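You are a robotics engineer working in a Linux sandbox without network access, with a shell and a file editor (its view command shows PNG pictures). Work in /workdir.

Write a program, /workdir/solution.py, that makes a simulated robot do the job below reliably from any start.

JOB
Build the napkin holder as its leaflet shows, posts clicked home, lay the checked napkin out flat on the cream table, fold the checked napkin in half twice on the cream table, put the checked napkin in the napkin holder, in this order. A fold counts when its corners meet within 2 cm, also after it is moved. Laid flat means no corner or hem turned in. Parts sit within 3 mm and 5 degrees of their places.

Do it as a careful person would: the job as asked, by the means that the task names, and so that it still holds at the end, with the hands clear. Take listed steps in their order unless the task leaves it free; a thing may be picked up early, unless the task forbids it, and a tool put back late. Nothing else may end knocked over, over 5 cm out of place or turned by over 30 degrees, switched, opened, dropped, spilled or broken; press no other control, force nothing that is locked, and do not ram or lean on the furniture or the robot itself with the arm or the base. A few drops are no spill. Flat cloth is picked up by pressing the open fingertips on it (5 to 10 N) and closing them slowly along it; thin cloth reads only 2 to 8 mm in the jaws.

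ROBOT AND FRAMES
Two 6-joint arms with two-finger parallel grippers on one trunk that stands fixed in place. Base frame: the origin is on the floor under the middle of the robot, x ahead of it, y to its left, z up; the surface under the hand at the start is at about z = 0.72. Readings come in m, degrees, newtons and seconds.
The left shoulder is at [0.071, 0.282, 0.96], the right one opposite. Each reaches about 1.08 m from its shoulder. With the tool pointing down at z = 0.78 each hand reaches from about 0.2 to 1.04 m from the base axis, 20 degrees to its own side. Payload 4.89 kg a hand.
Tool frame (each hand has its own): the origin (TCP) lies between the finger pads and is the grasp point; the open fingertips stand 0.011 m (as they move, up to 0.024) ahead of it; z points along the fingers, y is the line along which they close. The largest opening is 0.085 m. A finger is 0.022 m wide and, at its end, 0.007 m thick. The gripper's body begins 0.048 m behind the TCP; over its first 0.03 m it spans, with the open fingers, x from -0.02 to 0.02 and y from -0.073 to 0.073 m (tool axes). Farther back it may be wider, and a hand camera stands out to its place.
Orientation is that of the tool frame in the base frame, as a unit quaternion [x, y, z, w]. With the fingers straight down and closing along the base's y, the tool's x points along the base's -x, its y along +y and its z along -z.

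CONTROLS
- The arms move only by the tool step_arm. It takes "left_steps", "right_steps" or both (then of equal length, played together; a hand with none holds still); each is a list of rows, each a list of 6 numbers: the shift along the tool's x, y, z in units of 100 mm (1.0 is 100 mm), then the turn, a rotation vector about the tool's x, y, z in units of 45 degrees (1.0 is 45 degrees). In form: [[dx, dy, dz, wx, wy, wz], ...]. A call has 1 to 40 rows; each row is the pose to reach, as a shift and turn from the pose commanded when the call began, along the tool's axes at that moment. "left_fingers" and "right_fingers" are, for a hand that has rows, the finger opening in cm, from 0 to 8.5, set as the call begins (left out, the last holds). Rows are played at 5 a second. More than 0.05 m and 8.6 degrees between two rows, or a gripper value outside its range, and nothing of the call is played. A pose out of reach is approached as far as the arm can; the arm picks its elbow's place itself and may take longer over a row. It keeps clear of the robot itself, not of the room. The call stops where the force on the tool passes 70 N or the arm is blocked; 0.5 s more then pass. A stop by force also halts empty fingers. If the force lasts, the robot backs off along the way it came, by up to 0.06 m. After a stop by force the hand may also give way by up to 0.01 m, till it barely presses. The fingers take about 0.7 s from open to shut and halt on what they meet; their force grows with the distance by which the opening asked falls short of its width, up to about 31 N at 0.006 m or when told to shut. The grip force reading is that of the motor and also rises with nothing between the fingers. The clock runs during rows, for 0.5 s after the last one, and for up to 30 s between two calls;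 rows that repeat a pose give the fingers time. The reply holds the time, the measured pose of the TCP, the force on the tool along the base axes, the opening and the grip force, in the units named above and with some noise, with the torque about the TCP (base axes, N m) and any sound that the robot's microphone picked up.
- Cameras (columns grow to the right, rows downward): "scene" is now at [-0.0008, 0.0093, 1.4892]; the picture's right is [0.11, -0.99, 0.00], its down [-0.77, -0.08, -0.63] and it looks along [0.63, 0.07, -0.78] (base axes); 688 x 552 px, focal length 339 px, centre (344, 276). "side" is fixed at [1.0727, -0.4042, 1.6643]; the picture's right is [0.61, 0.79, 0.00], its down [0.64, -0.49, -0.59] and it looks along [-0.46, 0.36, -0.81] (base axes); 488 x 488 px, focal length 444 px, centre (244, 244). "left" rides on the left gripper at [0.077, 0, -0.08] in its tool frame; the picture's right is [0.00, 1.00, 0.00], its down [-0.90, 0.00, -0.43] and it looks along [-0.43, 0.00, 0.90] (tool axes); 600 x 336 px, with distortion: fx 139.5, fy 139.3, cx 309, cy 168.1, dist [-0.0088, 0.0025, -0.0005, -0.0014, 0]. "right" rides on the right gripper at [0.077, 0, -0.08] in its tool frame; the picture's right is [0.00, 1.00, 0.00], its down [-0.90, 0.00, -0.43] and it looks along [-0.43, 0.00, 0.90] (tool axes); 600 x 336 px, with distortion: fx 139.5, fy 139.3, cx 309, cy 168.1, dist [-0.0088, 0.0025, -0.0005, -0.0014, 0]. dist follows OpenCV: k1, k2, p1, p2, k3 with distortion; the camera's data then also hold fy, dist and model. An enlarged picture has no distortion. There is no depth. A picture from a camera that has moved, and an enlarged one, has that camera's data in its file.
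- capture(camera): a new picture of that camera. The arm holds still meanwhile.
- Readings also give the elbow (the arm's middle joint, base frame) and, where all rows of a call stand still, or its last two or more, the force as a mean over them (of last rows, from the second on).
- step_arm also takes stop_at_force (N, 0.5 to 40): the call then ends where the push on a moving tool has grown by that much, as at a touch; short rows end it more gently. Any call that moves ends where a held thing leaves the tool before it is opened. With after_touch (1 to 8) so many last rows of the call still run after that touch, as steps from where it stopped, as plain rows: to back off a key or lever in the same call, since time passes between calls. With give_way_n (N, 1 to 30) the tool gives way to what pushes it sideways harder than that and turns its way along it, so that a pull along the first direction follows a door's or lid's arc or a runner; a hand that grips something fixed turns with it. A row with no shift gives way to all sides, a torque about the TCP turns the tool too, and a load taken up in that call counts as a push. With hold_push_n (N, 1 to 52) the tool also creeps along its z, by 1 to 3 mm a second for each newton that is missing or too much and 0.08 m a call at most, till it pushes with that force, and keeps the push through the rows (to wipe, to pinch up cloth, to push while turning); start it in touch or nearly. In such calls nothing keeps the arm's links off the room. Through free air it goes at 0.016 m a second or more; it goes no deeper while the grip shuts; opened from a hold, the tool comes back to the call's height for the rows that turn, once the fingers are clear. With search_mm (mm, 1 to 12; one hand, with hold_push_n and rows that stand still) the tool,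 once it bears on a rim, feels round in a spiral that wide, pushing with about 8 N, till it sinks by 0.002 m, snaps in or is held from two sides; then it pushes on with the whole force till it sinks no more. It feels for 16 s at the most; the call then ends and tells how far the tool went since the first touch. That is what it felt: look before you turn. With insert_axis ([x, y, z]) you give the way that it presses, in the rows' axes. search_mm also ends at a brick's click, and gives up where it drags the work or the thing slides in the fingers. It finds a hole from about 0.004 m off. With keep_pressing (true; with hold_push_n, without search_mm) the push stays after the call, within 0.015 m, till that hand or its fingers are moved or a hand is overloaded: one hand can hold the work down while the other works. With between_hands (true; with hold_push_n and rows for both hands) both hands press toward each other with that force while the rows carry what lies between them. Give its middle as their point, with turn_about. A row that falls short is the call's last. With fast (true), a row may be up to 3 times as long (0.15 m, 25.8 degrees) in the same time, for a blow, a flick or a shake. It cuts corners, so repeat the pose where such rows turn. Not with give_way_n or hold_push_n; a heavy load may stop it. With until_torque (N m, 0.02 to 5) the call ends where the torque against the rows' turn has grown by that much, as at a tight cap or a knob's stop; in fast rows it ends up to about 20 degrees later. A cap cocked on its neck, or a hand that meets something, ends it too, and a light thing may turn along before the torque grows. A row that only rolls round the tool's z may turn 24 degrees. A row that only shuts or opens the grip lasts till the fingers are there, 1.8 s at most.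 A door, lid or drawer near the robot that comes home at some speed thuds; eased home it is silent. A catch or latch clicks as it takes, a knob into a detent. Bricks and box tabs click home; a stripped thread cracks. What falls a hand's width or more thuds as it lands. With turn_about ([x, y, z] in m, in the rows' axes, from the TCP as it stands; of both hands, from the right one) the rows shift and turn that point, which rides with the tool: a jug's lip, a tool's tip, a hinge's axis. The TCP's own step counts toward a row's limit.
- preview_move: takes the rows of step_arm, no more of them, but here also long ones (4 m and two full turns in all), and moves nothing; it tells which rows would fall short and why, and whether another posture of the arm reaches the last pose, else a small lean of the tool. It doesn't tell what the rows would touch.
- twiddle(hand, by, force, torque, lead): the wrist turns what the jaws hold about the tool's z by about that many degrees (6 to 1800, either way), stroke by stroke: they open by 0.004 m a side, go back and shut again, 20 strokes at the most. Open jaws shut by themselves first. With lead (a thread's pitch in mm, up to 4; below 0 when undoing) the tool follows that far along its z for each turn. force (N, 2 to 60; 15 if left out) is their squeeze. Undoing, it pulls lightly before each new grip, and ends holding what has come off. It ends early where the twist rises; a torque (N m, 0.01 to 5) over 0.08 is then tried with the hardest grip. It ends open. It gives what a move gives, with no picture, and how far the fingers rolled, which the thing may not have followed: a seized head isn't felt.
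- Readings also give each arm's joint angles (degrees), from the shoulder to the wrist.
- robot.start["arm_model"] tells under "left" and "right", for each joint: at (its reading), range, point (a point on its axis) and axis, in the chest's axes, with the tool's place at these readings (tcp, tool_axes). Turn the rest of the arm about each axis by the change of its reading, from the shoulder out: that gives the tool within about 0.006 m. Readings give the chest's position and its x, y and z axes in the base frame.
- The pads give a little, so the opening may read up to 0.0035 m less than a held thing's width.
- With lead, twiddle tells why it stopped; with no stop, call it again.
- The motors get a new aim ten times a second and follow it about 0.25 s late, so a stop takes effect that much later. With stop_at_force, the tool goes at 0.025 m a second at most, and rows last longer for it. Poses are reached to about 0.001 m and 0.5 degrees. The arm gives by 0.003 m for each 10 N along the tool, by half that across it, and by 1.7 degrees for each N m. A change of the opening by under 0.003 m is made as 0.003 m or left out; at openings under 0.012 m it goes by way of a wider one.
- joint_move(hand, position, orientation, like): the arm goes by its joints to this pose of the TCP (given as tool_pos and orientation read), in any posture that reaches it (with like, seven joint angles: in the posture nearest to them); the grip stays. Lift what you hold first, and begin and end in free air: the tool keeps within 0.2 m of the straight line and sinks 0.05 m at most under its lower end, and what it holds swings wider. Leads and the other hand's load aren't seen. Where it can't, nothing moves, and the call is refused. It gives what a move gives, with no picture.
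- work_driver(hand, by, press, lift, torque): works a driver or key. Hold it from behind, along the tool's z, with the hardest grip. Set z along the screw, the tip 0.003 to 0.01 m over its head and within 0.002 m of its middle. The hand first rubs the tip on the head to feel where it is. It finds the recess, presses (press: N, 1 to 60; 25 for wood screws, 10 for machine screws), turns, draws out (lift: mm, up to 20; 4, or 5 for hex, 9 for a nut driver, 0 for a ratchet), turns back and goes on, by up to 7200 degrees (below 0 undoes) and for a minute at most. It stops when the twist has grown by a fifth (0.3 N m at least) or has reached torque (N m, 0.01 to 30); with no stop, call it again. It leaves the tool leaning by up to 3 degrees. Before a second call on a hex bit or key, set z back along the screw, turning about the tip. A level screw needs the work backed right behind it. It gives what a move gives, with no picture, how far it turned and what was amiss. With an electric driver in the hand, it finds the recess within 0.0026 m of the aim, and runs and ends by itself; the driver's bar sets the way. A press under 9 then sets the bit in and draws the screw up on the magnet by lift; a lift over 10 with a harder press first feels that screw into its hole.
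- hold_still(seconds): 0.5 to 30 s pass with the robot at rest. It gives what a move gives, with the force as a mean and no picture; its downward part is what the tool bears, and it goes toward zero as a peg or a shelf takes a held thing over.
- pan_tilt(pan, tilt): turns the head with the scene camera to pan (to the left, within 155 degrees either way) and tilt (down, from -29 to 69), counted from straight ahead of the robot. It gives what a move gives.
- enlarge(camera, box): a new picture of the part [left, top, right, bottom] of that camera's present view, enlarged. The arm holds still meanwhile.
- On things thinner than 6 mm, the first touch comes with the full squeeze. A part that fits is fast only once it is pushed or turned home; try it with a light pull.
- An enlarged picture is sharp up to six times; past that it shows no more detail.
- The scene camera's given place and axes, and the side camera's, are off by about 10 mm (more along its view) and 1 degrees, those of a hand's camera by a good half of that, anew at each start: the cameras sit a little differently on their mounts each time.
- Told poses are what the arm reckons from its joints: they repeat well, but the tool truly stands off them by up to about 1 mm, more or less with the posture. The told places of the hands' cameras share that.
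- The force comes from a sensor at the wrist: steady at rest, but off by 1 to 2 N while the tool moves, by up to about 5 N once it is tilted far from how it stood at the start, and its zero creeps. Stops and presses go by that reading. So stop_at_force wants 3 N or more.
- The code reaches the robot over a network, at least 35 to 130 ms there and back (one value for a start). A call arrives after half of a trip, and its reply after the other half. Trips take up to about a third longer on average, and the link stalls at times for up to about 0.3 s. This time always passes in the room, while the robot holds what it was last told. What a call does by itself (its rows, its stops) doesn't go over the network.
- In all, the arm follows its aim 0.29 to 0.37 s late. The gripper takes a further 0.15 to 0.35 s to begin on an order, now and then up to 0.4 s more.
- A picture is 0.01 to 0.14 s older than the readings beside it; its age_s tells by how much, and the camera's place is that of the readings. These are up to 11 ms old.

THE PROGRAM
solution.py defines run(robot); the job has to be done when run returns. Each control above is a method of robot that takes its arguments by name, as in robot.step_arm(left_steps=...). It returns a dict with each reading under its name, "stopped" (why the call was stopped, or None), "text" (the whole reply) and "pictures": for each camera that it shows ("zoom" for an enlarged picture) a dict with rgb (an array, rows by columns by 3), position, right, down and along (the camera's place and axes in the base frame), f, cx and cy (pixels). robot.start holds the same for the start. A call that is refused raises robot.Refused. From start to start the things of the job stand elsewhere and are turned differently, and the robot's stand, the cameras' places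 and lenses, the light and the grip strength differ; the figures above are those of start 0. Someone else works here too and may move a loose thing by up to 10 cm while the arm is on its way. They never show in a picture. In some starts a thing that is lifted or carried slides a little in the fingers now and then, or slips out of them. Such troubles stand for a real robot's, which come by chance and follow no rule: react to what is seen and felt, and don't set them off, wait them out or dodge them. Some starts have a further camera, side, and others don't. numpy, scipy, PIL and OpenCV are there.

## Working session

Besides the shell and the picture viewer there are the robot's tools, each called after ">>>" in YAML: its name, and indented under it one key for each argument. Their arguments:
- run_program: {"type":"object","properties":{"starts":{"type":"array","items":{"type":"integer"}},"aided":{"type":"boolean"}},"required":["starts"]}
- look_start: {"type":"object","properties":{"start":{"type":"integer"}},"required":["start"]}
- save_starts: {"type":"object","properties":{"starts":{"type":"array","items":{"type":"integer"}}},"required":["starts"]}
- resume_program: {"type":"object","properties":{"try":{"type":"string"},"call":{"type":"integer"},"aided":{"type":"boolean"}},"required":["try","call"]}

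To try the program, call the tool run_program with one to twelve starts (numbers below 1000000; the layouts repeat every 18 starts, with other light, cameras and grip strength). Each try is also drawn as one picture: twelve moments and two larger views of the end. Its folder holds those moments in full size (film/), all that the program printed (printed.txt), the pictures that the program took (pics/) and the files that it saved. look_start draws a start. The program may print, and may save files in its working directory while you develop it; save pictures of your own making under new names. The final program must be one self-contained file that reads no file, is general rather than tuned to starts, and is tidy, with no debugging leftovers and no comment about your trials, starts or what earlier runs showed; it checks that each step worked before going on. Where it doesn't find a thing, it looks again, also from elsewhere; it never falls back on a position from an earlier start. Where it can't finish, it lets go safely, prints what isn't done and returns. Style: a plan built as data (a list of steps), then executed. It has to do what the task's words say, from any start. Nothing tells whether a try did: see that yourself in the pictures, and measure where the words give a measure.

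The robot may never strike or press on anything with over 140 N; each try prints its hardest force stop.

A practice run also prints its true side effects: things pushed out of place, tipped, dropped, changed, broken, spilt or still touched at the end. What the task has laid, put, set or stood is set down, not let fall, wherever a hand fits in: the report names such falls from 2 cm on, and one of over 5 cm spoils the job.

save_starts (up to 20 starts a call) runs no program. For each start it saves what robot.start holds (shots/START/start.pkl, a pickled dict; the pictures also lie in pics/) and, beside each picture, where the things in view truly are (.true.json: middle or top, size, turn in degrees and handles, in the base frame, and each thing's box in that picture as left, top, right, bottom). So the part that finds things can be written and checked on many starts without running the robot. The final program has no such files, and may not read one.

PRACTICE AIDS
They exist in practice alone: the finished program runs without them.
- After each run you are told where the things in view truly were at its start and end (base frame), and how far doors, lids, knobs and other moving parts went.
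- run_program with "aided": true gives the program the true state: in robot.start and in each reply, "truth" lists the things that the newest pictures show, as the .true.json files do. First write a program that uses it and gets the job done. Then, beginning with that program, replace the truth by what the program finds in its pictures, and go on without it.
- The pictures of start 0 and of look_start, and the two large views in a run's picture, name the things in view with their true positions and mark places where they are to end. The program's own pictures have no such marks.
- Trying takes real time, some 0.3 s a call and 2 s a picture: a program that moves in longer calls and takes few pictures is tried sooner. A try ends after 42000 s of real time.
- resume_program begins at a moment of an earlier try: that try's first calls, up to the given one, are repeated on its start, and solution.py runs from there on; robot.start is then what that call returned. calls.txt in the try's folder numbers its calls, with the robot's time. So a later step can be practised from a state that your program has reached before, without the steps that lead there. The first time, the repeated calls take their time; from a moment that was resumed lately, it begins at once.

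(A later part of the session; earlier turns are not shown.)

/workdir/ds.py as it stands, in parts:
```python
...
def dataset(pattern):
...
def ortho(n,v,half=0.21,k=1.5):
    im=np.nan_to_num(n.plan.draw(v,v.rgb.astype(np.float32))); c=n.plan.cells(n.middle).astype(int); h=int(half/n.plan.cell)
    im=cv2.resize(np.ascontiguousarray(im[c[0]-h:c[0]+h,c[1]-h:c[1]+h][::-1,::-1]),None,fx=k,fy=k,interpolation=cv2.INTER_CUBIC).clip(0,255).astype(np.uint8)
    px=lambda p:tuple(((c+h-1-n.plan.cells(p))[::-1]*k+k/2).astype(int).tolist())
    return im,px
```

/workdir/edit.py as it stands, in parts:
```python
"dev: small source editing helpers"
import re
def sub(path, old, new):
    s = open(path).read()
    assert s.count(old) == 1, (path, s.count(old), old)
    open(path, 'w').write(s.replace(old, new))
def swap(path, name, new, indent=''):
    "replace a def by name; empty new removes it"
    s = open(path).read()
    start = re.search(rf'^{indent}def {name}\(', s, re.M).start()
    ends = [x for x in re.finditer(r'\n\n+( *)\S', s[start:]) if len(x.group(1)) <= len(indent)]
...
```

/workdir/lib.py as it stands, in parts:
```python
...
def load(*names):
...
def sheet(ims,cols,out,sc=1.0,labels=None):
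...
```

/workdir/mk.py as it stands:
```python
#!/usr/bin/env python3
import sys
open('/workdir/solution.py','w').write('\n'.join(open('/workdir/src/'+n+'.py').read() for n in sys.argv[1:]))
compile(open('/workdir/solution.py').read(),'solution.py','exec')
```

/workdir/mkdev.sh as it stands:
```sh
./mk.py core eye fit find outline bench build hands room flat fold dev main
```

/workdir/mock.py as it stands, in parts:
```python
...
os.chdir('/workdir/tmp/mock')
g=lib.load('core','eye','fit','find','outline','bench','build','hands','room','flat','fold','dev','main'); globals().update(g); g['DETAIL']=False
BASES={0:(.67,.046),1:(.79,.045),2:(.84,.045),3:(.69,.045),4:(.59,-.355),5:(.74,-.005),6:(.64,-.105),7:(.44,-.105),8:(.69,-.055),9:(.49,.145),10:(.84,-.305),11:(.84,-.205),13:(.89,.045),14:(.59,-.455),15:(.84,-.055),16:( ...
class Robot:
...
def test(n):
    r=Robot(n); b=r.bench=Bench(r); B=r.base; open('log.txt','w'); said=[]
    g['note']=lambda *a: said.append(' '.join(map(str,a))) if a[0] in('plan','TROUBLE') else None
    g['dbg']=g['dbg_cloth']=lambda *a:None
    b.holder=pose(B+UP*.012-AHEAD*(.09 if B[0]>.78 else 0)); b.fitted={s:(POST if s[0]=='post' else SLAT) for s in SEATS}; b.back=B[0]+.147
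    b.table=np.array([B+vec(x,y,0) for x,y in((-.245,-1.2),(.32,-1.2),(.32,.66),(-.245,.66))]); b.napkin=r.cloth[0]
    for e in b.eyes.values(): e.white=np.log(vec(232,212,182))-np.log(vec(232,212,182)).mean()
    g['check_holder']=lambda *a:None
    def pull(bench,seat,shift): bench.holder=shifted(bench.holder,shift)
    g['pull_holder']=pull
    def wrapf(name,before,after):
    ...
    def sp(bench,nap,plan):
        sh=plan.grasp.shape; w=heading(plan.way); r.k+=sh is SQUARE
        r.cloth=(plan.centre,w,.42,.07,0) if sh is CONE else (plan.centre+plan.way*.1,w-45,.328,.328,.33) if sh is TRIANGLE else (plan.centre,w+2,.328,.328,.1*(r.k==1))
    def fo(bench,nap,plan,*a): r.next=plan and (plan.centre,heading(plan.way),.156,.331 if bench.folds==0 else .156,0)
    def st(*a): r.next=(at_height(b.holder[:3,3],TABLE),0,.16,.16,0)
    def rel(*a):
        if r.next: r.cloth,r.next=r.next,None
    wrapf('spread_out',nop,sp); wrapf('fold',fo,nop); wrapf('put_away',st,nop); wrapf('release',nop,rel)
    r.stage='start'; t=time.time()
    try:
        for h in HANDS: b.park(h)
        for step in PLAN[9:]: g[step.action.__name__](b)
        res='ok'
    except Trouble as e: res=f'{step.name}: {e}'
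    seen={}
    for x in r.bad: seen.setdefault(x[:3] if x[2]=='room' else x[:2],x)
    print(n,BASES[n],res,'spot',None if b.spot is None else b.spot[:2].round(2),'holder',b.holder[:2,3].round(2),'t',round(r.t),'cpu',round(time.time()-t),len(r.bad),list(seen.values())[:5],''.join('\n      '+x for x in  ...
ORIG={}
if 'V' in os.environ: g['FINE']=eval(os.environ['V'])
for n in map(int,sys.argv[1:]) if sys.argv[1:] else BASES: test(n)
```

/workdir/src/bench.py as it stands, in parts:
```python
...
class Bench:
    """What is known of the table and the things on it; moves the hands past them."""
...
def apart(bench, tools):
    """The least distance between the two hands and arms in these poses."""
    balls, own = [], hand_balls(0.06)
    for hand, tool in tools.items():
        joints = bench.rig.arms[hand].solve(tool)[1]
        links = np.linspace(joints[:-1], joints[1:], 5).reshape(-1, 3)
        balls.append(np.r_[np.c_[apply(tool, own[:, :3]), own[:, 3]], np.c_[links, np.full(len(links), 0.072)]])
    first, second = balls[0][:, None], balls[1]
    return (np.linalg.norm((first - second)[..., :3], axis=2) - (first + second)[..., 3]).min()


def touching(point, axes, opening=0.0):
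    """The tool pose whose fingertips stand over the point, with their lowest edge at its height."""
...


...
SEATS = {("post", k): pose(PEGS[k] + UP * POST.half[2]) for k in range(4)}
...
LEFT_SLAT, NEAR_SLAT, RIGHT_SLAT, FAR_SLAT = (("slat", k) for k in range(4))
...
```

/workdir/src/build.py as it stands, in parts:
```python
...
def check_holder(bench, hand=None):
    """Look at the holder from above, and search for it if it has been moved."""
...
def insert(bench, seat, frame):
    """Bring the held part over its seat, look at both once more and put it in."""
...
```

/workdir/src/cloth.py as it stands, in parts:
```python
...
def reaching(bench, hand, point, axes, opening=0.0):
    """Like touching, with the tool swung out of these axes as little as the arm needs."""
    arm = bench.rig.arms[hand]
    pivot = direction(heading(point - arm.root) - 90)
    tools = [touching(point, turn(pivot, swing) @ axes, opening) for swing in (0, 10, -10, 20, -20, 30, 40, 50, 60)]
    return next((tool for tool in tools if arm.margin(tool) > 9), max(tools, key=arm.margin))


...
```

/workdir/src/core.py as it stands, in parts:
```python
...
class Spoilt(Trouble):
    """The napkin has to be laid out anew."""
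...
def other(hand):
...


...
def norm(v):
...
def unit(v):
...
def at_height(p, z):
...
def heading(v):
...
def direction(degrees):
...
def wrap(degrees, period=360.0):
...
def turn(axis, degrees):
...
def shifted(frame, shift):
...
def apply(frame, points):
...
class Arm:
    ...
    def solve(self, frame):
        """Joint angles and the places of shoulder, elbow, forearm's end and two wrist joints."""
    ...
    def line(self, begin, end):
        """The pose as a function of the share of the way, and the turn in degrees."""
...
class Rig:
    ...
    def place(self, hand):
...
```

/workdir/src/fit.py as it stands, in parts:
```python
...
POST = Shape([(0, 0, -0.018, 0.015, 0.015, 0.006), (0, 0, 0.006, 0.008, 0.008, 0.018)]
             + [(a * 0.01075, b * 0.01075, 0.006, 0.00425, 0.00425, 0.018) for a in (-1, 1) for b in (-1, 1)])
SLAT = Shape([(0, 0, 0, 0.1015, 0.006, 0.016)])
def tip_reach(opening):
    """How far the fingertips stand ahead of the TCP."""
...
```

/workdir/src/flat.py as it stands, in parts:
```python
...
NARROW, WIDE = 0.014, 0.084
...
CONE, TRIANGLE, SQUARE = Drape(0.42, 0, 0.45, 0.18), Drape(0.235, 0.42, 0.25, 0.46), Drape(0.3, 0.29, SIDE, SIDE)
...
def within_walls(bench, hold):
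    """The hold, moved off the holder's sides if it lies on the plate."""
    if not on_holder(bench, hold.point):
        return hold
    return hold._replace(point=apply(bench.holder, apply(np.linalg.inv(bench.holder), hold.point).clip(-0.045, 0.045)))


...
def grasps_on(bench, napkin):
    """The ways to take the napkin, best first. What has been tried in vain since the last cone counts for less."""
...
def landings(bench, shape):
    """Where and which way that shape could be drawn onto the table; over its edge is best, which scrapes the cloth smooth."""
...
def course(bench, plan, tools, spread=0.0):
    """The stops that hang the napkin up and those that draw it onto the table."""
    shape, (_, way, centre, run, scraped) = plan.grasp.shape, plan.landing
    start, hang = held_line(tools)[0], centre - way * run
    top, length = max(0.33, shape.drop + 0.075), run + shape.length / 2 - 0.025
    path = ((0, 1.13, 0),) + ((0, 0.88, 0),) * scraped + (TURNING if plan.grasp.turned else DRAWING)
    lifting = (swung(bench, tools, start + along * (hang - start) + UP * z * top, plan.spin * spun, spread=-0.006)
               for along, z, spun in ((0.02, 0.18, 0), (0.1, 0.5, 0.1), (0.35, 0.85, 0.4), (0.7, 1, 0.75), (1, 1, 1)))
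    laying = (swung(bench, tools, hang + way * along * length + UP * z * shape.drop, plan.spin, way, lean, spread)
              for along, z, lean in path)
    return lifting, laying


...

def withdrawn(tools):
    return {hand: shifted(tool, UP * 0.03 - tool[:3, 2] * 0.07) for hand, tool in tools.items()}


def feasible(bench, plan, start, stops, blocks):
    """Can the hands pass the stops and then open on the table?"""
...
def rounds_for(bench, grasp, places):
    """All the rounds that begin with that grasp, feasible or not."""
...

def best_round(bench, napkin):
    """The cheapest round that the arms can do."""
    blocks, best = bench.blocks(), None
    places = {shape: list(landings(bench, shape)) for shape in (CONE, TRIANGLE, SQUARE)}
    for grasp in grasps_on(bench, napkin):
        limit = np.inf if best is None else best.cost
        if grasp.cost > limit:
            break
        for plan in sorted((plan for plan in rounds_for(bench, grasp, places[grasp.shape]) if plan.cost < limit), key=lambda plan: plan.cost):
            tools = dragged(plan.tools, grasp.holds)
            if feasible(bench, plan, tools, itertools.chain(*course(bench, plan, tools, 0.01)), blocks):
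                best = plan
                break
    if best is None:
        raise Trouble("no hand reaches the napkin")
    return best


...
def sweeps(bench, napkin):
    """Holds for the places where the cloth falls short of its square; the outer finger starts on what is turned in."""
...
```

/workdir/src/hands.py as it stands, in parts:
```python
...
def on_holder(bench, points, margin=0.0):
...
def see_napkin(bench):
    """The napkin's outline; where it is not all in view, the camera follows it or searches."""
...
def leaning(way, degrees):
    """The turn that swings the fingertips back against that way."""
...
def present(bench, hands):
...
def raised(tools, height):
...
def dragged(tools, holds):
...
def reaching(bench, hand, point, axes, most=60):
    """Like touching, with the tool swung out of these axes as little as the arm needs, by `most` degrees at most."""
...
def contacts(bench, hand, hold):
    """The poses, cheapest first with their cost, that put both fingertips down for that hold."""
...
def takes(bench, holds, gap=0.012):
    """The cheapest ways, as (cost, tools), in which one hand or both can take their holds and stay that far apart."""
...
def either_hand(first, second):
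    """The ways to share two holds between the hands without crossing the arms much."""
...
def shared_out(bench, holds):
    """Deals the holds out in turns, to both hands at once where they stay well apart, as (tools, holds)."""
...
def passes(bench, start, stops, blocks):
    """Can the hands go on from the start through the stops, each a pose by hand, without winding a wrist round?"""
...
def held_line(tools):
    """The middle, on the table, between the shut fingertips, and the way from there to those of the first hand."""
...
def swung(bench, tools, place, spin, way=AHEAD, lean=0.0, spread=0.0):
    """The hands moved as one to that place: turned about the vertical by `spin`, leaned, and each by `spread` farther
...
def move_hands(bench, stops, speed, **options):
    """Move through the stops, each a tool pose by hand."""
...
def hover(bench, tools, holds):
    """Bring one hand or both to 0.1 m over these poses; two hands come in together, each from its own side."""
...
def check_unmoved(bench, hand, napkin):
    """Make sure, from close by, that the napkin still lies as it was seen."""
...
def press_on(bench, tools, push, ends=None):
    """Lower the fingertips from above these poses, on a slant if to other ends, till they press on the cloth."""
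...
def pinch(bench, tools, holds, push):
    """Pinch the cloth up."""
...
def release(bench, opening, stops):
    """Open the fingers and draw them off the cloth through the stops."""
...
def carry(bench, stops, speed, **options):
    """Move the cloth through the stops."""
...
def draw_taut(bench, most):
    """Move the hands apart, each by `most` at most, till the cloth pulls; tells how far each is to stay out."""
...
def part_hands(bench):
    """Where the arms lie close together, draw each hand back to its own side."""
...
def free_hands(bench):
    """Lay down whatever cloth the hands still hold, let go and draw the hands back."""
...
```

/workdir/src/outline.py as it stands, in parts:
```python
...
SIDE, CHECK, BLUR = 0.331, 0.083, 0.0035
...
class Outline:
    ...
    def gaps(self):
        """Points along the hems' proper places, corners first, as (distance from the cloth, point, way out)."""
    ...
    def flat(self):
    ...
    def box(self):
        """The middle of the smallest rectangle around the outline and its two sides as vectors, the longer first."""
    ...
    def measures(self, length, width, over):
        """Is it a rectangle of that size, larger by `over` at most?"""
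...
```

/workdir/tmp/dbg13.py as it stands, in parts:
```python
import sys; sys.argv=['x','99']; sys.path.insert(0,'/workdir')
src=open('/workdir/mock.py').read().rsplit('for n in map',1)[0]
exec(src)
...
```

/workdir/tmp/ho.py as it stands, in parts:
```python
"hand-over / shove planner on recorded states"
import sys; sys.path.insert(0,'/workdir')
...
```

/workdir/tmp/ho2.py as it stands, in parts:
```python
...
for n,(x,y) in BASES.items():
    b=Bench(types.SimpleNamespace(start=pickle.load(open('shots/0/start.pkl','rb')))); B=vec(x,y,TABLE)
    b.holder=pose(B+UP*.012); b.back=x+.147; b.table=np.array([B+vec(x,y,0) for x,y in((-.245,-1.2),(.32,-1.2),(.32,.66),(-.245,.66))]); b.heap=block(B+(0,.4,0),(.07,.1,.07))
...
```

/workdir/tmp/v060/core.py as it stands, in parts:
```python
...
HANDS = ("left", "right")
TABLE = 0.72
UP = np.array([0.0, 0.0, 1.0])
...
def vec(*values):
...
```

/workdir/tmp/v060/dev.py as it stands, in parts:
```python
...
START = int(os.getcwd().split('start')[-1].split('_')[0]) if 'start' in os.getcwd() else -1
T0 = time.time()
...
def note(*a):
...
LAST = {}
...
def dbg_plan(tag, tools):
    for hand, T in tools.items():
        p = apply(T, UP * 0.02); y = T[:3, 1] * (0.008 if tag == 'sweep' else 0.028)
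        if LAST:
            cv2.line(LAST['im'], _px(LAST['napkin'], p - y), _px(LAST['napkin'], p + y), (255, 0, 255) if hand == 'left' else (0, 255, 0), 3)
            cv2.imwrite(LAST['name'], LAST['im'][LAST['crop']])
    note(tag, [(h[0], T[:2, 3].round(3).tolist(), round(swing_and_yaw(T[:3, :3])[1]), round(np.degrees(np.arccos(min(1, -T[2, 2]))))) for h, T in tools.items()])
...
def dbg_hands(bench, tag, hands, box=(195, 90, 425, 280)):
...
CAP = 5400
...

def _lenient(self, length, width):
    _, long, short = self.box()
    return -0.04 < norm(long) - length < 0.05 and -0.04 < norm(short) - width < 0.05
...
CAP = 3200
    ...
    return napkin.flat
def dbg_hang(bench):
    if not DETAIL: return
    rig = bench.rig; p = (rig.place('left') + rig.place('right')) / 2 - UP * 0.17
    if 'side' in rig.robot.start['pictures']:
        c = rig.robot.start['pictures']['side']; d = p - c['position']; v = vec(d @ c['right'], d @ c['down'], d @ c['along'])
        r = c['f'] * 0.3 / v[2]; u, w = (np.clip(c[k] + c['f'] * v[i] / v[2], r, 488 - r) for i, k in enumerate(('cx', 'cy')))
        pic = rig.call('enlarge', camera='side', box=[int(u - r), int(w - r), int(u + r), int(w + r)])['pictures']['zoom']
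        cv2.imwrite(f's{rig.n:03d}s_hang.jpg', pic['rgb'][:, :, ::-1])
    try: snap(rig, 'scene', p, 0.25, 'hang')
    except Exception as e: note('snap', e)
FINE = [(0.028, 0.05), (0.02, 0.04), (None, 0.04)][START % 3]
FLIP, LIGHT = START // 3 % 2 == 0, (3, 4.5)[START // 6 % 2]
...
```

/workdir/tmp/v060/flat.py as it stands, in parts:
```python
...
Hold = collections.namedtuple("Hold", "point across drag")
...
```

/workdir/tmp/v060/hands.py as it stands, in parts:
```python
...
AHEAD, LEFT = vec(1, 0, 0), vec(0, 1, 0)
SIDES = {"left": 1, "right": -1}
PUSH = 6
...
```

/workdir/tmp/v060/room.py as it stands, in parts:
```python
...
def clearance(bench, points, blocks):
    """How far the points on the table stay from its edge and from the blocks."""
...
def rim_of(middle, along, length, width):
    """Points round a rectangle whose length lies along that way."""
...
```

```bash
cd /workdir; cat > src/fold.py <<'EOF'


# ---------------------------------------------------------------- folding the napkin

FIRM, HALF = 14, 0.156
# Stops as (way from the middle of the folded napkin's place, height, share of the lean).
LANDING = ((-0.158, 0.19, 0), (-0.148, 0.15, 0), (-0.053, 0.112, 0), (0.032, 0.028, 0.57), (0.062, 0.008, 1))
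LEAVING = ((0.092, 0.028, 0.85), (0.095, 0.12, 0.3))
Fold = collections.namedtuple("Fold", "cost holds tools spin way centre lean")


def line_pinches(bench, ends, acrosses):
    """The ways for both hands to pinch at the two ends of a line, as (cost, holds, tools)."""
    pairs = either_hand(*(Hold(end, across, STILL, 0.06) for end, across in zip(ends, acrosses)))
    return [(cost, holds, tools) for holds in pairs for cost, tools in takes(bench, holds)]


def swinging(bench, tools, place, spin, height, spread=0.0):
    """The stops that carry the hanging napkin to that place and turn it on the way."""
    start = held_line(tools)[0]
    for share in np.linspace(0, 1, 2 + int(abs(spin) / 25))[:-1]:
        yield swung(bench, tools, start + share * (at_height(place, TABLE) - start) + UP * height, share * spin, spread=spread)


def fold_course(bench, plan, tools, spread=0.0):
    """The stops that hang the halves up, those that draw them onto the table, the front one underneath, and those
    that take the open fingers off them."""
    def along(path):
        return (swung(bench, tools, plan.centre + plan.way * s + UP * z, plan.spin, plan.way, plan.lean * leaned, spread)
                for s, z, leaned in path)

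    return swinging(bench, tools, plan.centre + plan.way * LANDING[0][0], plan.spin, 0.18, spread), along(LANDING), along(LEAVING)


def best_fold(bench, starts, width, sequel):
    """The cheapest fold that the arms can do, or None. `starts` holds (cost, holds, tools, front); `sequel` tells the cost
    of the next step for a napkin that was drawn that way onto that place."""
    blocks, plans, known, best = bench.blocks(), [], {}, None
    for angle, x, y in itertools.product(range(0, 360, 30), (0, -0.04, -0.08, 0.05), (0, -0.05, 0.06, 0.12)):
        way, centre = direction(angle), bench.spot + vec(x, y, 0)
        if clearance(bench, rim_of(centre - way * 0.035, way, HALF + 0.08, width), blocks[1:]) > 0.01:
            for (cost, holds, tools, front), lean in itertools.product(starts, (35, 20)):
                spin = wrap(angle - heading(front))
                if abs(spin) < 115:
                    cost += 2 * norm(centre - bench.spot) + abs(spin) / 200 + abs(wrap(angle, 90)) / 200 + (35 - lean) / 20
                    plans.append(Fold(cost, holds, tools, spin, way, centre, lean))
    for plan in sorted(plans, key=lambda plan: plan.cost):
        if best is not None and plan.cost > best.cost - 0.1:
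            break
        key = id(plan.centre)
        if plan.cost + known.get(key, 0) < (best.cost if best else np.inf) and passes(
                bench, plan.tools, itertools.chain(*fold_course(bench, plan, plan.tools)), blocks):
            if key not in known:
                known[key] = sequel(plan.centre, plan.way)
            if plan.cost + known[key] < (best.cost if best else np.inf):
                best = plan._replace(cost=plan.cost + known[key])
    return best


def first_fold(bench, napkin):
    """The plan for the first fold. A corner that curls up could get tucked in if its half landed underneath."""
    starts, curls = [], [max(0, gap - 0.002) for gap, _, _ in napkin.gaps()[:4]]
    for k in range(2):
        a, b, c, d = np.roll(napkin.corners, -k, 0)
        ends = np.array([a + b, d + c]) / 2
        inward = unit(ends[1] - ends[0]) * 0.03
        front = np.cross(UP, inward) * np.sign(np.cross(UP, inward) @ (b - a))
        risks = max(curls[k + 1], curls[k + 2]), max(curls[k], curls[k - 1])
        for cost, holds, tools in line_pinches(bench, ends + (inward, -inward), (unit(b - a), unit(c - d))):
            starts += [(0.5 * cost + 60 * risk, holds, tools, front * sense) for risk, sense in zip(risks, (1, -1))]

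    def sequel(centre, way):
        pinches = line_pinches(bench, centre + np.outer((1, -1), way) * (HALF / 2 - 0.015), [np.cross(UP, way)] * 2)
        return min((cost for cost, _, _ in pinches), default=np.inf) * 0.7

    return best_fold(bench, starts, SIDE, sequel)


def second_fold(bench, napkin):
    middle, long, short = napkin.box()
    ends = np.array([np.mean([napkin.edge(middle + short * k, long * sense) for k in (-0.3, 0.3)], axis=0) for sense in (1, -1)])
    edges = np.array([napkin.edge(ends.mean(0), short * sense) for sense in (1, -1)])
    inward, across = unit(edges[1] - edges[0]) * 0.012, unit(ends[0] - ends[1])
    starts = [(0.7 * cost, holds, tools, np.cross(UP, inward) * sense)
              for cost, holds, tools in line_pinches(bench, edges + (inward, -inward), (across, across)) for sense in (1, -1)]

    def sequel(centre, way):
        plan = best_stowing(bench, centre + way * HALF / 2, way)
        return np.inf if plan is None else plan.cost

    return best_fold(bench, starts, SIDE / 2, sequel)


def last_fold(bench, napkin):
    """The middle of the napkin's newest fold and the way in which it faces."""
    middle, long, short = napkin.box()
    front = unit(min((long, -long, short, -short), key=lambda side: unit(side) @ bench.hems[-1]))
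    return napkin.edge(middle, front), front


def crease(bench, napkin, offsets, bite):
    """Press the newest fold flat at these places along it; the fingertips come down on a slant, so that it falls outward."""
    edge, front = last_fold(bench, napkin)
    along = np.cross(UP, front)
    holds = [Hold(napkin.edge(edge - front * 0.05 + along * offset, front) - front * 0.008, along, front * 0.01, bite) for offset in offsets]
    for tools, share in shared_out(bench, holds):
        dbg_plan('crease', tools)
        hover(bench, tools, share)
        press_on(bench, tools, 8, dragged(tools, share))
        move_hands(bench, [raised(present(bench, tools), 0.08)], 0.12)
        part_hands(bench)
    return see_napkin(bench)


def take_fold(bench, napkin, plan, push):
    """Pinch the napkin as the plan says; tells the ways in which its open sides will face once it is turned."""
    if plan is None:
        raise Spoilt("the napkin does not lie as it should, or not within reach")
    dbg_plan('fold', plan.tools)
    note('plan', round(plan.cost, 2), 'spin', round(plan.spin), 'way', round(heading(plan.way)), 'push', push)
    hover(bench, plan.tools, plan.holds)
    check_unmoved(bench, next(iter(plan.tools)), napkin)
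    pinch(bench, plan.tools, plan.holds, push)
    dbg_hands(bench, 'shut', list(plan.tools))
    hems, bench.hems = [turn(UP, plan.spin) @ hem for hem in bench.hems], []
    return hems


def fold(bench, napkin, plan, push, stretch):
    """Pinch up the middle line, so that the halves hang together, and draw them onto the table."""
    hems, tools = take_fold(bench, napkin, plan, push), present(bench, HANDS)
    carry(bench, [next(fold_course(bench, plan, tools)[0])], 0.12)
    lifting, landing, leaving = map(list, fold_course(bench, plan, tools, draw_taut(bench, stretch) if stretch else 0.0))
    dbg_hands(bench, 'hang', HANDS[:1])
    bench.napkin, bench.trail = plan.centre, -plan.way
    carry(bench, lifting[1:] + landing, 0.1)
    dbg_hands(bench, 'down', HANDS[:1])
    release(bench, 0.022, leaving)
    bench.hems = hems + [-plan.way]
    part_hands(bench)
    return see_napkin(bench)


def last_seen(bench):
    napkin, bench.seen = bench.seen or see_napkin(bench), None
    return napkin


def halved(bench, napkin):
    return len(bench.hems) == 1 and napkin.measures(SIDE, SIDE / 2, OVER)


def quartered(bench, napkin):
    return len(bench.hems) == 2 and napkin.measures(SIDE / 2, SIDE / 2, OVER)


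OVER = 0.04


def fold_once(bench):
    napkin = last_seen(bench)
    napkin = fold(bench, napkin, first_fold(bench, napkin) if napkin.flat else None, PUSH, 0.01)
    bench.seen = crease(bench, napkin, (0.112, -0.112, 0), 0.06)
    if not halved(bench, bench.seen):
        raise Spoilt("the halves do not meet")


def fold_again(bench):
    napkin = last_seen(bench)
    napkin = fold(bench, napkin, second_fold(bench, napkin) if halved(bench, napkin) else None, variant('firm', (14, 24)), 0)
    bench.seen = crease(bench, napkin, (0,), WIDE) if variant('crease2', (True, True, False)) else napkin
    if not quartered(bench, bench.seen):
        raise Spoilt("the quarters do not meet")


# ---------------------------------------------------------------- putting it away

# Stops as (way from the holder's middle, height, lean).
OVER_WALL = ((-0.165, 0.215, 0), (-0.165, 0.165, 0), (-0.1, 0.15, 10), (-0.04, 0.11, 20))
INTO_HOLDER = ((0.01, 0.06, 20), (0.04, 0.032, 15), (0.055, 0.022, 10))
Stowing = collections.namedtuple("Stowing", "cost holds tools spin way")


def stow_course(bench, plan, tools):
    """The stops that hang the folded napkin up and draw it over the holder's side, which bends its end back."""
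    middle = at_height(bench.holder[:3, 3], TABLE)
    yield swung(bench, tools, held_line(tools)[0] + UP * 0.07, 0)
    yield from swinging(bench, tools, middle + plan.way * OVER_WALL[0][0], plan.spin, OVER_WALL[0][1])
    for along, z, lean in OVER_WALL + INTO_HOLDER:
        yield swung(bench, tools, middle + plan.way * along + UP * z, plan.spin, plan.way, lean)


def best_stowing(bench, edge, front):
    """The cheapest way to take the napkin at that place of its last fold, which faces `front`, into the holder."""
    plans, hold, blocks = [], Hold(edge - front * 0.01, front, -front * 0.025, 0.05), bench.blocks()
    for hand, k in itertools.product(HANDS, range(4)):
        way = direction(heading(bench.holder[:3, 0]) + 90 * k)
        # Other things may lie close behind the holder and to its right.
        spin, crowded = wrap(heading(way) - heading(front)), max(0, way[1], -way[0])
        for cost, tool in contacts(bench, hand, hold)[:4]:
            # The outer finger has to reach down to the table while the inner one stands on the cloth.
            tool = touching(apply(tool, UP * tip_reach(hold.bite)), leaning(front, 3) @ tool[:3, :3], hold.bite)
            plans.append(Stowing(cost + abs(spin) / 400 + crowded, {hand: hold}, {hand: tool}, spin, way))
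    return next((plan for plan in sorted(plans, key=lambda plan: plan.cost)
                 if passes(bench, plan.tools, stow_course(bench, plan, dragged(plan.tools, plan.holds)), blocks)), None)


def stowed(bench, napkin):
    return quartered(bench, napkin) and on_holder(bench, napkin.rim, -0.015).all()


def put_away(bench):
    """Take the napkin by its last fold, where all its layers buckle up together, and lay it in the holder."""
    napkin = last_seen(bench)
    check_holder(bench)
    plan = best_stowing(bench, *last_fold(bench, napkin)) if quartered(bench, napkin) else None
    hems, hands = take_fold(bench, napkin, plan, FIRM), list(plan.tools)
    stops = list(stow_course(bench, plan, present(bench, hands)))
    carry(bench, stops[:-len(INTO_HOLDER)], 0.1)
    dbg_hands(bench, 'hang', hands)
    bench.napkin = at_height(bench.holder[:3, 3], TABLE)
    carry(bench, stops[-len(INTO_HOLDER):], 0.025, stop_at_force=15)
    dbg_hands(bench, 'in', hands)
    release(bench, 0.035, [raised(present(bench, hands), height) for height in (0.04, 0.12)])
    bench.hems = hems
    if not stowed(bench, crease(bench, see_napkin(bench), (0,), 0.03)):
        raise Spoilt("the napkin does not lie neatly in the holder")
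    dbg_again()
EOF
cat > src/main.py <<'EOF'


# ---------------------------------------------------------------- the plan

Step = collections.namedtuple("Step", "name action arguments recovery attempts")


def recover_napkin(bench):
    bench.seen = None
    free_hands(bench)


LAY_FLAT = Step("lay the napkin out flat", lay_flat, (), recover_napkin, 2)
PLAN = [
    Step("find the base and its parts", get_bearings, (), None, 3),
    Step("click the far left post home", fit_part, (("post", 0),), sort_out_parts, 6),
    Step("click the far right post home", fit_part, (("post", 3),), sort_out_parts, 6),
    Step("click the near left post home", fit_part, (("post", 1),), sort_out_parts, 6),
    Step("click the near right post home", fit_part, (("post", 2),), sort_out_parts, 6),
    Step("slide the left slat in", fit_part, (LEFT_SLAT,), sort_out_parts, 6),
    Step("slide the right slat in", fit_part, (RIGHT_SLAT,), sort_out_parts, 6),
    Step("slide the near slat in", fit_part, (NEAR_SLAT,), sort_out_parts, 6),
    Step("slide the far slat in", fit_part, (FAR_SLAT,), sort_out_parts, 6),
    Step("make room for the napkin", make_room, (), None, 3),
    LAY_FLAT,
    Step("fold the napkin in half", fold_once, (), recover_napkin, 10),
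    Step("fold the napkin in half again", fold_again, (), recover_napkin, 10),
    Step("put the napkin in the holder", put_away, (), recover_napkin, 8),
    Step("take the hands away", draw_back, (HANDS,), None, 2),
]


def work_through(bench, mishaps):
    """Carry the plan out, with new attempts where a step fails; tells the steps that are not done."""
    failures, index, recovery = collections.Counter(), 0, None
    while index < len(PLAN):
        step = PLAN[index]
        try:
            if recovery is not None:
                recovery(bench)
            note('STEP', step.name, round(time.time() - T0))
            step.action(bench, *step.arguments)
            index, recovery = index + 1, None
        except mishaps as trouble:
            print(f"{step.name}: {trouble}")
            note('TROUBLE', trouble)
            failures[step.name] += 1
            index, recovery = PLAN.index(LAY_FLAT) if isinstance(trouble, Spoilt) else index, step.recovery
            if failures[step.name] >= step.attempts:
                break
    return PLAN[index:]


def run(robot):
    bench, mishaps = Bench(robot), (Trouble, robot.Refused)
    try:
        undone = work_through(bench, mishaps)
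    except TimeUp:
        return print('TIME UP')
    for let_go_of in (put_back, free_hands) if undone else ():
        try:
            let_go_of(bench)
        except mishaps as trouble:
            print(f"letting go: {trouble}")
    print("Not done: " + "; ".join(step.name for step in undone) if undone else "Done.")
EOF
python3 - <<'EOF'
s=open('/workdir/src/dev.py').read()
a=s.index('def _lenient'); b=s.index('def dbg_hang')
s=s[:a]+'CAP = 7000\n'+s[b:]
s=s[:s.index('FINE = [')]+'''RNG = np.random.default_rng(START + 1)
def variant(name, options):
    choice = options[RNG.integers(len(options))]
    note('variant', name, choice)
    return choice
def dbg_round(plan):
    dbg_plan('round', plan.tools)
    grasp, L = plan.grasp, plan.landing
    note('plan', {CONE: 'cone', TRIANGLE: 'tri', SQUARE: 'sq'}[grasp.shape], round(plan.cost, 2), round(grasp.cost, 2), 'flip' * grasp.turned, 'scrape' * L.scraped, ''.join('d' if norm(h.drag) else 'b' for h in grasp.holds.values()), 'push', grasp.push, 'spin', round(plan.spin), 'way', round(heading(L.way)), 'run', round(L.run - grasp.shape.length / 2, 2), L.centre[:2])
AGAIN = True
def dbg_again():
    note('FINISHED', round(time.time() - T0))
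    if AGAIN and time.time() - T0 < CAP - 900: raise Spoilt('once more')
'''
s=s.replace("        if LAST:\n","        if LAST and LAST['napkin'] is not None:\n")
open('/workdir/src/dev.py','w').write(s)
m=open('/workdir/mock.py').read()
m=m.replace("sh=plan.grasp.shape; w=heading(plan.way); r.k+=sh is SQUARE","sh=plan.grasp.shape; plan=plan.landing; w=heading(plan.way); r.k+=sh is SQUARE")
m=m.replace(".331 if bench.folds==0 else .156",".331 if not bench.hems else .156")
m=m.replace("for step in PLAN[9:]: g[step.action.__name__](b)","""for step in PLAN[9:]: g[step.action.__name__](b,*step.arguments)
        if 'U' in os.environ: r.k=0; g['lay_flat'](b); g['fold_once'](b); r.k=0; g['lay_flat'](b)""")
m=m.replace("g['DETAIL']=False","g['DETAIL']=g['AGAIN']=False").replace("if 'V' in os.environ: g['FINE']=eval(os.environ['V'])\n","")
m=m.replace("if a[0] in('plan','TROUBLE')","if a[0] in('plan','TROUBLE','sweep','crease')")
open('/workdir/mock.py','w').write(m)
EOF
./mkdev.sh; U=1 N=30 python3 mock.py 0
```

```text
0 (0.67, 0.046) ok spot [0.62 0.05] holder [ 0.64 -0.38] t 713 cpu 44 5 [('spread_out', 'right', 'room', [0.6, -0.34, 0.76], -0.001)] 
      plan tri 1.94 1.9  scrape bb push 6 spin 8 way 0 run 0.09 [0.625 0.046]
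      plan sq 1.26 0.74   bd push 3 spin -45 way 90 run 0.09 [0.625 0.116]
      sweep [('l', [0.542, 0.19], 46, 0)]
      sweep [('l', [0.513, 0.169], 67, 0)]
      sweep [('l', [0.561, 0.222], 23, 0)]
      plan sq 0.58 0.16 flip scrape bb push 6 spin -92 way 0 run 0.09 [0.625 0.116]
      plan 0.72 spin -2 way -90 push 6
      crease [('l', [0.737, -0.024], 90, 0)]
      crease [('l', [0.513, -0.024], 90, 0)]
      crease [('l', [0.625, -0.024], 90, 0)]
      plan 0.59 spin 0 way 0 push 24
      crease [('l', [0.693, 0.046], 0, 0)]
      plan 0.13 spin 0 way 0 push 14
      crease [('r', [0.708, -0.384], 0, 0)]
      plan cone 0.3 0.0   b push 3 spin -45 way 90 run 0.09 [0.625 0.116]
      plan tri 1.94 1.9  scrape bb push 6 spin 8 way 0 run 0.09 [0.625 0.046]
      plan sq 1.26 0.74   bd push 3 spin -45 way 90 run 0.09 [0.625 0.116]
      sweep [('l', [0.542, 0.19], 46, 0)]
      sweep [('l', [0.513, 0.169], 67, 0)]
      sweep [('l', [0.561, 0.222], 23, 0)]
      plan sq 0.58 0.16 flip scrape bb push 6 spin -92 way 0 run 0.09 [0.625 0.116]
      plan 0.72 spin -2 way -90 push 6
      crease [('l', [0.737, -0.024], 90, 0)]
      crease [('l', [0.513, -0.024], 90, 0)]
      crease [('l', [0.625, -0.024], 90, 0)]
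      plan sq 0.37 0.0  scrape dd push 3 spin -90 way 0 run 0.09 [0.625 0.046]
      sweep [('l', [0.692, 0.137], -49, 0)]
      sweep [('l', [0.677, 0.159], -25, 0)]
      sweep [('l', [0.731, 0.112], -68, 0)]
      plan sq 0.45 0.16 flip scrape bb push 6 spin -2 way 0 run 0.09 [0.625 0.116]
```

```bash
cd /workdir; sed -i 's/clip(-0.045, 0.045)/clip(-0.04, 0.04)/' src/flat.py
(U=1 N=0 python3 mock.py 1 2 3 4 5 6 7 8 | grep -v '^      ' > tmp/m1.txt 2>&1 &  U=1 N=0 python3 mock.py 9 10 11 13 14 15 16 | grep -v '^      ' > tmp/m2.txt 2>&1; wait); cat tmp/m1.txt tmp/m2.txt
```

```text
1 (0.79, 0.045) ok spot [0.73 0.03] holder [ 0.67 -0.4 ] t 711 cpu 48 5 [('spread_out', 'right', 'room', [0.71, -0.36, 0.76], -0.001)] 
2 (0.84, 0.045) lay the napkin out flat: the napkin does not come flat spot [0.78 0.03] holder [ 0.72 -0.4 ] t 977 cpu 89 0 [] 
3 (0.69, 0.045) ok spot [0.64 0.05] holder [ 0.66 -0.38] t 722 cpu 57 8 [('release', 'right', [0.81, -0.03, 0.89], 0), ('spread_out', 'right', 'room', [0.62, -0.34, 0.76], -0.001)] 
9 (0.49, 0.145) ok spot [0.46 0.06] holder [ 0.46 -0.31] t 834 cpu 44 5 [('spread_out', 'left', 'room', [0.42, -0.34, 0.76], -0.001)] 
10 (0.84, -0.305) lay the napkin out flat: the napkin does not come flat spot [0.78 0.01] holder [ 0.72 -0.42] t 983 cpu 107 0 [] 
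11 (0.84, -0.205) lay the napkin out flat: the napkin does not come flat spot [0.78 0.02] holder [ 0.72 -0.41] t 974 cpu 104 0 [] 
13 (0.89, 0.045) lay the napkin out flat: the napkin does not come flat spot [0.83 0.03] holder [ 0.77 -0.4 ] t 1045 cpu 97 0 [] Traceback (most recent call last):
  File "/workdir/mock.py", line 83, in <module>
    for n in map(int,sys.argv[1:]) if sys.argv[1:] else BASES: test(n)
                                                               ~~~~^^^
  File "/workdir/mock.py", line 75, in test
    for step in PLAN[9:]: g[step.action.__name__](b,*step.arguments)
                          ~~~~~~~~~~~~~~~~~~~~~~~^^^^^^^^^^^^^^^^^^^
  File "flat.py", line 283, in lay_flat
  File "/workdir/mock.py", line 61, in w
    r.stage=name; before(*a); x=o(*a); after(*a); r.stage='after '+name; return x
                                ~^^^^
  File "flat.py", line 239, in spread_out
  File "hands.py", line 259, in part_hands
  File "bench.py", line 178, in apart
TypeError: 'NoneType' object is not subscriptable
Traceback (most recent call last):
  File "/workdir/mock.py", line 83, in <module>
    for n in map(int,sys.argv[1:]) if sys.argv[1:] else BASES: test(n)
                                                               ~~~~^^^
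  File "/workdir/mock.py", line 76, in test
    if 'U' in os.environ: r.k=0; g['lay_flat'](b); g['fold_once'](b); r.k=0; g['lay_flat'](b)
                                                                             ~~~~~~~~~~~~~^^^
  File "flat.py", line 283, in lay_flat
  File "/workdir/mock.py", line 61, in w
    r.stage=name; before(*a); x=o(*a); after(*a); r.stage='after '+name; return x
                                ~^^^^
  File "flat.py", line 239, in spread_out
  File "hands.py", line 259, in part_hands
  File "bench.py", line 178, in apart
TypeError: 'NoneType' object is not subscriptable
```

```bash
cd /workdir; N=100 python3 mock.py 2 | head -24; cat > tmp/x.py <<'EOF'
EOF
(U=1 N=12 python3 mock.py 4 2>&1 | tail -5; tail -8 tmp/mock/log.txt | cut -c1-330)
```

```text
2 (0.84, 0.045) lay the napkin out flat: the napkin does not come flat spot [0.78 0.03] holder [ 0.72 -0.4 ] t 977 cpu 96 0 [] 
      plan cone 3.96 3.77   b push 6 spin 24 way -90 run 0.09 [0.78 0.03]
      plan tri 1.92 1.9  scrape bb push 6 spin 8 way 0 run 0.09 [0.78 0.03]
      plan cone 3.86 3.59   b push 6 spin 86 way -90 run 0.09 [0.78 0.03]
      plan tri 1.92 1.9  scrape bb push 6 spin 8 way 0 run 0.09 [0.78 0.03]
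      plan cone 3.86 3.59   b push 6 spin 86 way -90 run 0.09 [0.78 0.03]
      plan tri 1.92 1.9  scrape bb push 6 spin 8 way 0 run 0.09 [0.78 0.03]
      plan cone 3.86 3.59   b push 6 spin 86 way -90 run 0.09 [0.78 0.03]
      plan tri 1.92 1.9  scrape bb push 6 spin 8 way 0 run 0.09 [0.78 0.03]
      plan cone 3.86 3.59   b push 6 spin 86 way -90 run 0.09 [0.78 0.03]
      plan tri 1.92 1.9  scrape bb push 6 spin 8 way 0 run 0.09 [0.78 0.03]
      plan cone 3.86 3.59   b push 6 spin 86 way -90 run 0.09 [0.78 0.03]
      plan tri 1.92 1.9  scrape bb push 6 spin 8 way 0 run 0.09 [0.78 0.03]
      plan cone 3.86 3.59   b push 6 spin 86 way -90 run 0.09 [0.78 0.03]
      plan tri 1.92 1.9  scrape bb push 6 spin 8 way 0 run 0.09 [0.78 0.03]
      plan cone 3.86 3.59   b push 6 spin 86 way -90 run 0.09 [0.78 0.03]
      plan tri 1.92 1.9  scrape bb push 6 spin 8 way 0 run 0.09 [0.78 0.03]
      plan cone 3.86 3.59   b push 6 spin 86 way -90 run 0.09 [0.78 0.03]
      plan tri 1.92 1.9  scrape bb push 6 spin 8 way 0 run 0.09 [0.78 0.03]
      plan cone 3.86 3.59   b push 6 spin 86 way -90 run 0.09 [0.78 0.03]
      plan tri 1.92 1.9  scrape bb push 6 spin 8 way 0 run 0.09 [0.78 0.03]
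      plan cone 3.86 3.59   b push 6 spin 86 way -90 run 0.09 [0.78 0.03]
      plan tri 1.92 1.9  scrape bb push 6 spin 8 way 0 run 0.09 [0.78 0.03]
      plan cone 3.86 3.59   b push 6 spin 86 way -90 run 0.09 [0.78 0.03]
                                ~^^^^
  File "flat.py", line 239, in spread_out
  File "hands.py", line 259, in part_hands
  File "bench.py", line 178, in apart
TypeError: 'NoneType' object is not subscriptable
#86 t=180.59999999999997 real=8 step_arm {'hold_push_n': 6, 'left_steps': 4, 'right_steps': 4} | l [0.7336 0.1978 0.743 ] F[0, 0, 0] o=0.05 g=0 | r [0.4491 0.1869 0.743 ] F[0, 0, 0] o=0.05 g=0 
#87 t=182.19999999999996 real=8 step_arm {'hold_push_n': 6, 'left_steps': 5, 'left_fingers': 0.8, 'right_steps': 5, 'right_fingers': 0.8} | l [0.7336 0.1978 0.743 ] F[0, 0, 0] o=0.008 g=0 | r [0.4491 0.1869 0.743 ] F[0, 0, 0] o=0.008 g=0 
#88 t=183.79999999999995 real=8 step_arm {'left_steps': 5, 'left_fingers': 0.0, 'right_steps': 5, 'right_fingers': 0.0} | l [0.7336 0.1978 0.7456] F[0, 0, 0] o=0.002 g=0 | r [0.4491 0.1869 0.7456] F[0, 0, 0] o=0.002 g=0 
#89 t=186.79999999999995 real=8 step_arm {'left_steps': 12, 'right_steps': 12} | l [0.7714 0.306  1.119 ] F[0, 0, 0] o=0.002 g=0 | r [0.4965 0.3015 1.1203] F[0, 0, 0] o=0.002 g=0 
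#90 t=188.19999999999996 real=8 step_arm {'stop_at_force': 3, 'left_steps': 4, 'right_steps': 4} | l [0.7759 0.306  1.119 ] F[0, 0, 0] o=0.002 g=0 | r [0.492  0.3015 1.1203] F[0, 0, 0] o=0.002 g=0 
#91 t=192.59999999999997 real=8 step_arm {'left_steps': 19, 'right_steps': 19} | l [ 0.7677 -0.0979  0.792 ] F[0, 0, 0] o=0.002 g=0 | r [ 0.4991 -0.1011  0.7922] F[0, 0, 0] o=0.002 g=0 
#92 t=193.99999999999997 real=8 step_arm {'left_steps': 4, 'left_fingers': 5.0, 'right_steps': 4, 'right_fingers': 5.0} | l [ 0.7677 -0.0979  0.792 ] F[0, 0, 0] o=0.05 g=0 | r [ 0.4991 -0.1011  0.7922] F[0, 0, 0] o=0.05 g=0 
#93 t=195.59999999999997 real=8 step_arm {'left_steps': 5, 'right_steps': 5} | l [ 0.7586 -0.1209  0.8875] F[0, 0, 0] o=0.05 g=0 | r [ 0.4991 -0.1307  0.8856] F[0, 0, 0] o=0.05 g=0 
```

```bash
cd /workdir; python3 - <<'EOF'
import sys; sys.path.insert(0,'/workdir')
from edit import *
sub('src/bench.py','''        joints = bench.rig.arms[hand].solve(tool)[1]
''','''        arm = bench.rig.arms[hand]
        joints = (arm.solve(tool) or (None, np.array([arm.root, apply(tool, -UP * arm.hand)])))[1]
''')
EOF
cat > tmp/x.py <<'EOF'
import sys; sys.argv=sys.argv[:1]+['99']
src=open('/workdir/mock.py').read().replace("for n in map(int,sys.argv[1:]) if sys.argv[1:] else BASES: test(n)","")
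exec(src)
ob=g['best_round']; cnt=[0]
def br(bench,napkin):
    cnt[0]+=1
    if cnt[0]==3:
        blocks=bench.blocks(); places=list(landings(bench,SQUARE))
        print('share',napkin.share,'ways',sorted({round(heading(l.way)) for l in places}))
        for gr in grasps_on(bench,napkin)[:8]:
            if gr.shape is not SQUARE: continue
            rs=list(rounds_for(bench,gr,places))
            print(round(gr.cost,2),gr.turned,[(h,x.point.round(2)[:2],round(heading(x.across)),[(round(c,1),round(np.degrees(np.arccos(-t[2,2])))) for c,t in contacts(bench,h,x)[:2]]) for h,x in gr.holds.items()],'front',round(heading(gr.front)),len(rs))
            why=collections.Counter()
            for p in rs:
                tools=dragged(p.tools,gr.holds); st=list(itertools.chain(*course(bench,p,tools,.01)))
                k=next((k for k in range(len(st)) if not passes(bench,([tools]+st)[k],st[k:k+1],blocks)),None)
                why[round(heading(p.landing.way)),k if k is not None else ('ok' if feasible(bench,p,tools,iter(st),blocks) else 'end')]+=1
            print('   ',dict(why))
        raise SystemExit
    return ob(bench,napkin)
g['best_round']=br
test(2)
EOF
python3 tmp/x.py
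```

```text
share 0.5368333622365623 ways [-90, 0, 90, 180]
0.74 False [('left', array([0.68, 0.03]), -1, [(np.float64(0.1), 0), (np.float64(0.1), 0)]), ('right', array([ 0.87, -0.17]), 19, [(np.float64(0.1), 0), (np.float64(0.2), 0)])] front -135 84
    {(180, 4): 4, (180, 3): 8, (-90, 3): 64, (-90, 2): 8}
0.74 False [('left', array([0.87, 0.23]), 161, [(np.float64(0.1), 0), (np.float64(0.2), 0)]), ('right', array([0.68, 0.03]), -1, [(np.float64(0.1), 0), (np.float64(0.1), 0)])] front 135 48
    {(90, 3): 28, (90, 4): 8, (180, 4): 4, (180, 3): 8}
1.54 True [('left', array([0.68, 0.03]), -1, [(np.float64(0.1), 0), (np.float64(0.1), 0)]), ('right', array([ 0.87, -0.17]), 19, [(np.float64(0.1), 0), (np.float64(0.2), 0)])] front 45 108
    {(0, 10): 36, (0, 9): 36, (90, 4): 6, (90, 3): 28, (90, 7): 2}
1.54 True [('left', array([0.87, 0.23]), 161, [(np.float64(0.1), 0), (np.float64(0.2), 0)]), ('right', array([0.68, 0.03]), -1, [(np.float64(0.1), 0), (np.float64(0.1), 0)])] front -45 144
    {(0, 10): 36, (0, 9): 36, (-90, 6): 8, (-90, 9): 2, (-90, 4): 44, (-90, 3): 18}
```

```bash
cd /workdir; python3 - <<'EOF'
import sys; sys.path.insert(0,'/workdir')
from edit import *
swap('src/hands.py','swung','''
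def swung(bench, tools, place, spin, way=AHEAD, lean=0.0, spread=0.0, slack=20):
    """The hands moved as one to that place: turned about the vertical by `spin`, leaned, and each by `spread` farther
    from the other. Where an arm needs it, its hand swings out of that lean by up to `slack`."""
    half = held_line(tools)[1]
    half = turn(UP, spin) @ (half + unit(half) * spread)
    return {hand: reaching(bench, hand, place + half * SIDES[hand], leaning(way, lean) @ turn(UP, spin) @ tool[:3, :3], slack)
            for hand, tool in tools.items()}
''')
sub('src/flat.py',"plan.spin, way, lean, spread)\n","plan.spin, way, lean, spread, 25 + lean)\n")
sub('src/flat.py','''def withdrawn(tools):
    return {hand: shifted(tool, UP * 0.03 - tool[:3, 2] * 0.07) for hand, tool in tools.items()}
''','''def withdrawn(tools):
    return {hand: shifted(tool, UP * 0.05 - tool[:3, 2] * 0.03) for hand, tool in tools.items()}
''')
EOF
(U=1 N=0 python3 mock.py 2 4 5 6 7 8 2>&1 | grep -v '^      ' > tmp/m1.txt 2>&1 &  U=1 N=0 python3 mock.py 10 11 13 14 15 16 2>&1| grep -v '^      ' > tmp/m2.txt 2>&1; wait); cat tmp/m1.txt tmp/m2.txt
```

```text
2 (0.84, 0.045) ok spot [0.78 0.03] holder [ 0.72 -0.4 ] t 731 cpu 56 5 [('spread_out', 'right', 'room', [0.76, -0.36, 0.76], -0.001)] 
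4 (0.59, -0.355) ok spot [0.64 0.05] holder [ 0.58 -0.38] t 717 cpu 80 5 [('spread_out', 'right', 'room', [0.54, -0.34, 0.76], -0.001)] 
5 (0.74, -0.005) ok spot [0.7  0.03] holder [ 0.71 -0.4 ] t 723 cpu 57 6 [('spread_out', 'right', 'room', [0.67, -0.44, 0.76], -0.001), ('release', 'right', [0.85, -0.11, 0.87], -2)] 
6 (0.64, -0.105) ok spot [0.6 0. ] holder [ 0.61 -0.43] t 755 cpu 68 5 [('spread_out', 'right', 'room', [0.57, -0.47, 0.76], -0.001)] 
7 (0.44, -0.105) ok spot [0.57 0.19] holder [ 0.41 -0.24] t 763 cpu 78 5 [('spread_out', 'left', 'room', [0.45, -0.2, 0.76], -0.001)] 
8 (0.69, -0.055) ok spot [0.64 0.05] holder [ 0.66 -0.38] t 719 cpu 63 5 [('spread_out', 'right', 'room', [0.62, -0.42, 0.76], -0.001)] 
10 (0.84, -0.305) ok spot [0.78 0.01] holder [ 0.72 -0.42] t 741 cpu 66 5 [('spread_out', 'right', 'room', [0.76, -0.38, 0.76], -0.001)] 
11 (0.84, -0.205) ok spot [0.78 0.02] holder [ 0.72 -0.41] t 742 cpu 66 5 [('spread_out', 'right', 'room', [0.76, -0.37, 0.76], -0.001)] 
13 (0.89, 0.045) ok spot [0.83 0.03] holder [ 0.77 -0.4 ] t 748 cpu 48 5 [('spread_out', 'right', 'room', [0.73, -0.44, 0.76], -0.001)] 
14 (0.59, -0.455) ok spot [ 0.64 -0.05] holder [ 0.58 -0.48] t 779 cpu 79 5 [('spread_out', 'right', 'room', [0.54, -0.44, 0.76], -0.001)] 
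15 (0.84, -0.055) ok spot [0.78 0.02] holder [ 0.72 -0.41] t 738 cpu 58 5 [('spread_out', 'right', 'room', [0.76, -0.37, 0.76], -0.001)] 
16 (0.54, -0.005) ok spot [0.51 0.01] holder [ 0.51 -0.42] t 729 cpu 57 5 [('spread_out', 'right', 'room', [0.47, -0.46, 0.76], -0.001)] 
```

```bash
cd /workdir; cat > tmp/tr.py <<'EOF'
"planner on recorded states"
import sys; sys.path.insert(0,'/workdir')
import ds,types,time,pickle,cv2
from ds import *
G=load('core','eye','fit','find','outline','bench','build','hands','room','flat'); G['variant']=lambda n,o:o[0]; ds.g.update(G); globals().update(G)
D=sum((dataset(p) for p in sys.argv[1:]),[]); ims=[];L=[]
for name,n,v,c,s in D:
    b=Bench(types.SimpleNamespace(start=pickle.load(open('shots/0/start.pkl','rb'))))
    b.table,b.holder,b.spot,b.trail=s['table'],s['holder'],s['spot'],s['trail']; b.back,b.back_end=s['back']; b.fitted={k:(POST if k[0]=='post' else SLAT) for k in SEATS}
    im,px=ortho(n,v,half=.23,k=1.1); t=time.time()
    for p in c: cv2.circle(im,px(p),3,(255,0,0),-1)
    if n.share>.45: cv2.polylines(im,[np.array([px(p) for p in n.corners])],True,(0,160,0),1)
    if n.share>.8:
        for h in sweeps(b,n): cv2.line(im,px(h.point),px(h.point+h.across*.077),(255,128,0),1)
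    try:
        p=best_round(b,n)
        for hand,h in p.grasp.holds.items(): cv2.line(im,px(h.point-h.across*h.bite/2),px(h.point+h.across*h.bite/2),(255,0,255) if hand=='left' else (0,255,0),3)
        txt=f"{p.grasp.shape.drop} {p.grasp.cost:.1f} {p.cost:.1f} sp{p.spin:.0f} w{heading(p.landing.way):.0f} {'F'*p.grasp.turned}{'S'*p.landing.scraped} a{n.share:.2f} {'FLAT'*int(n.share>.9 and n.flat)}"
    except Trouble: txt='none'
    cv2.putText(im,txt+f' {time.time()-t:.0f}s',(3,im.shape[0]-5),0,0.36,(0,0,0),1)
    ims.append(im);L.append(name[8:])
sheet(ims,7,'out',1,L)
EOF
python3 tmp/tr.py 'runs/060_start81/d*_cloth.pkl' 'runs/060_start74/d*_cloth.pkl'
```

```text
(no output)
```

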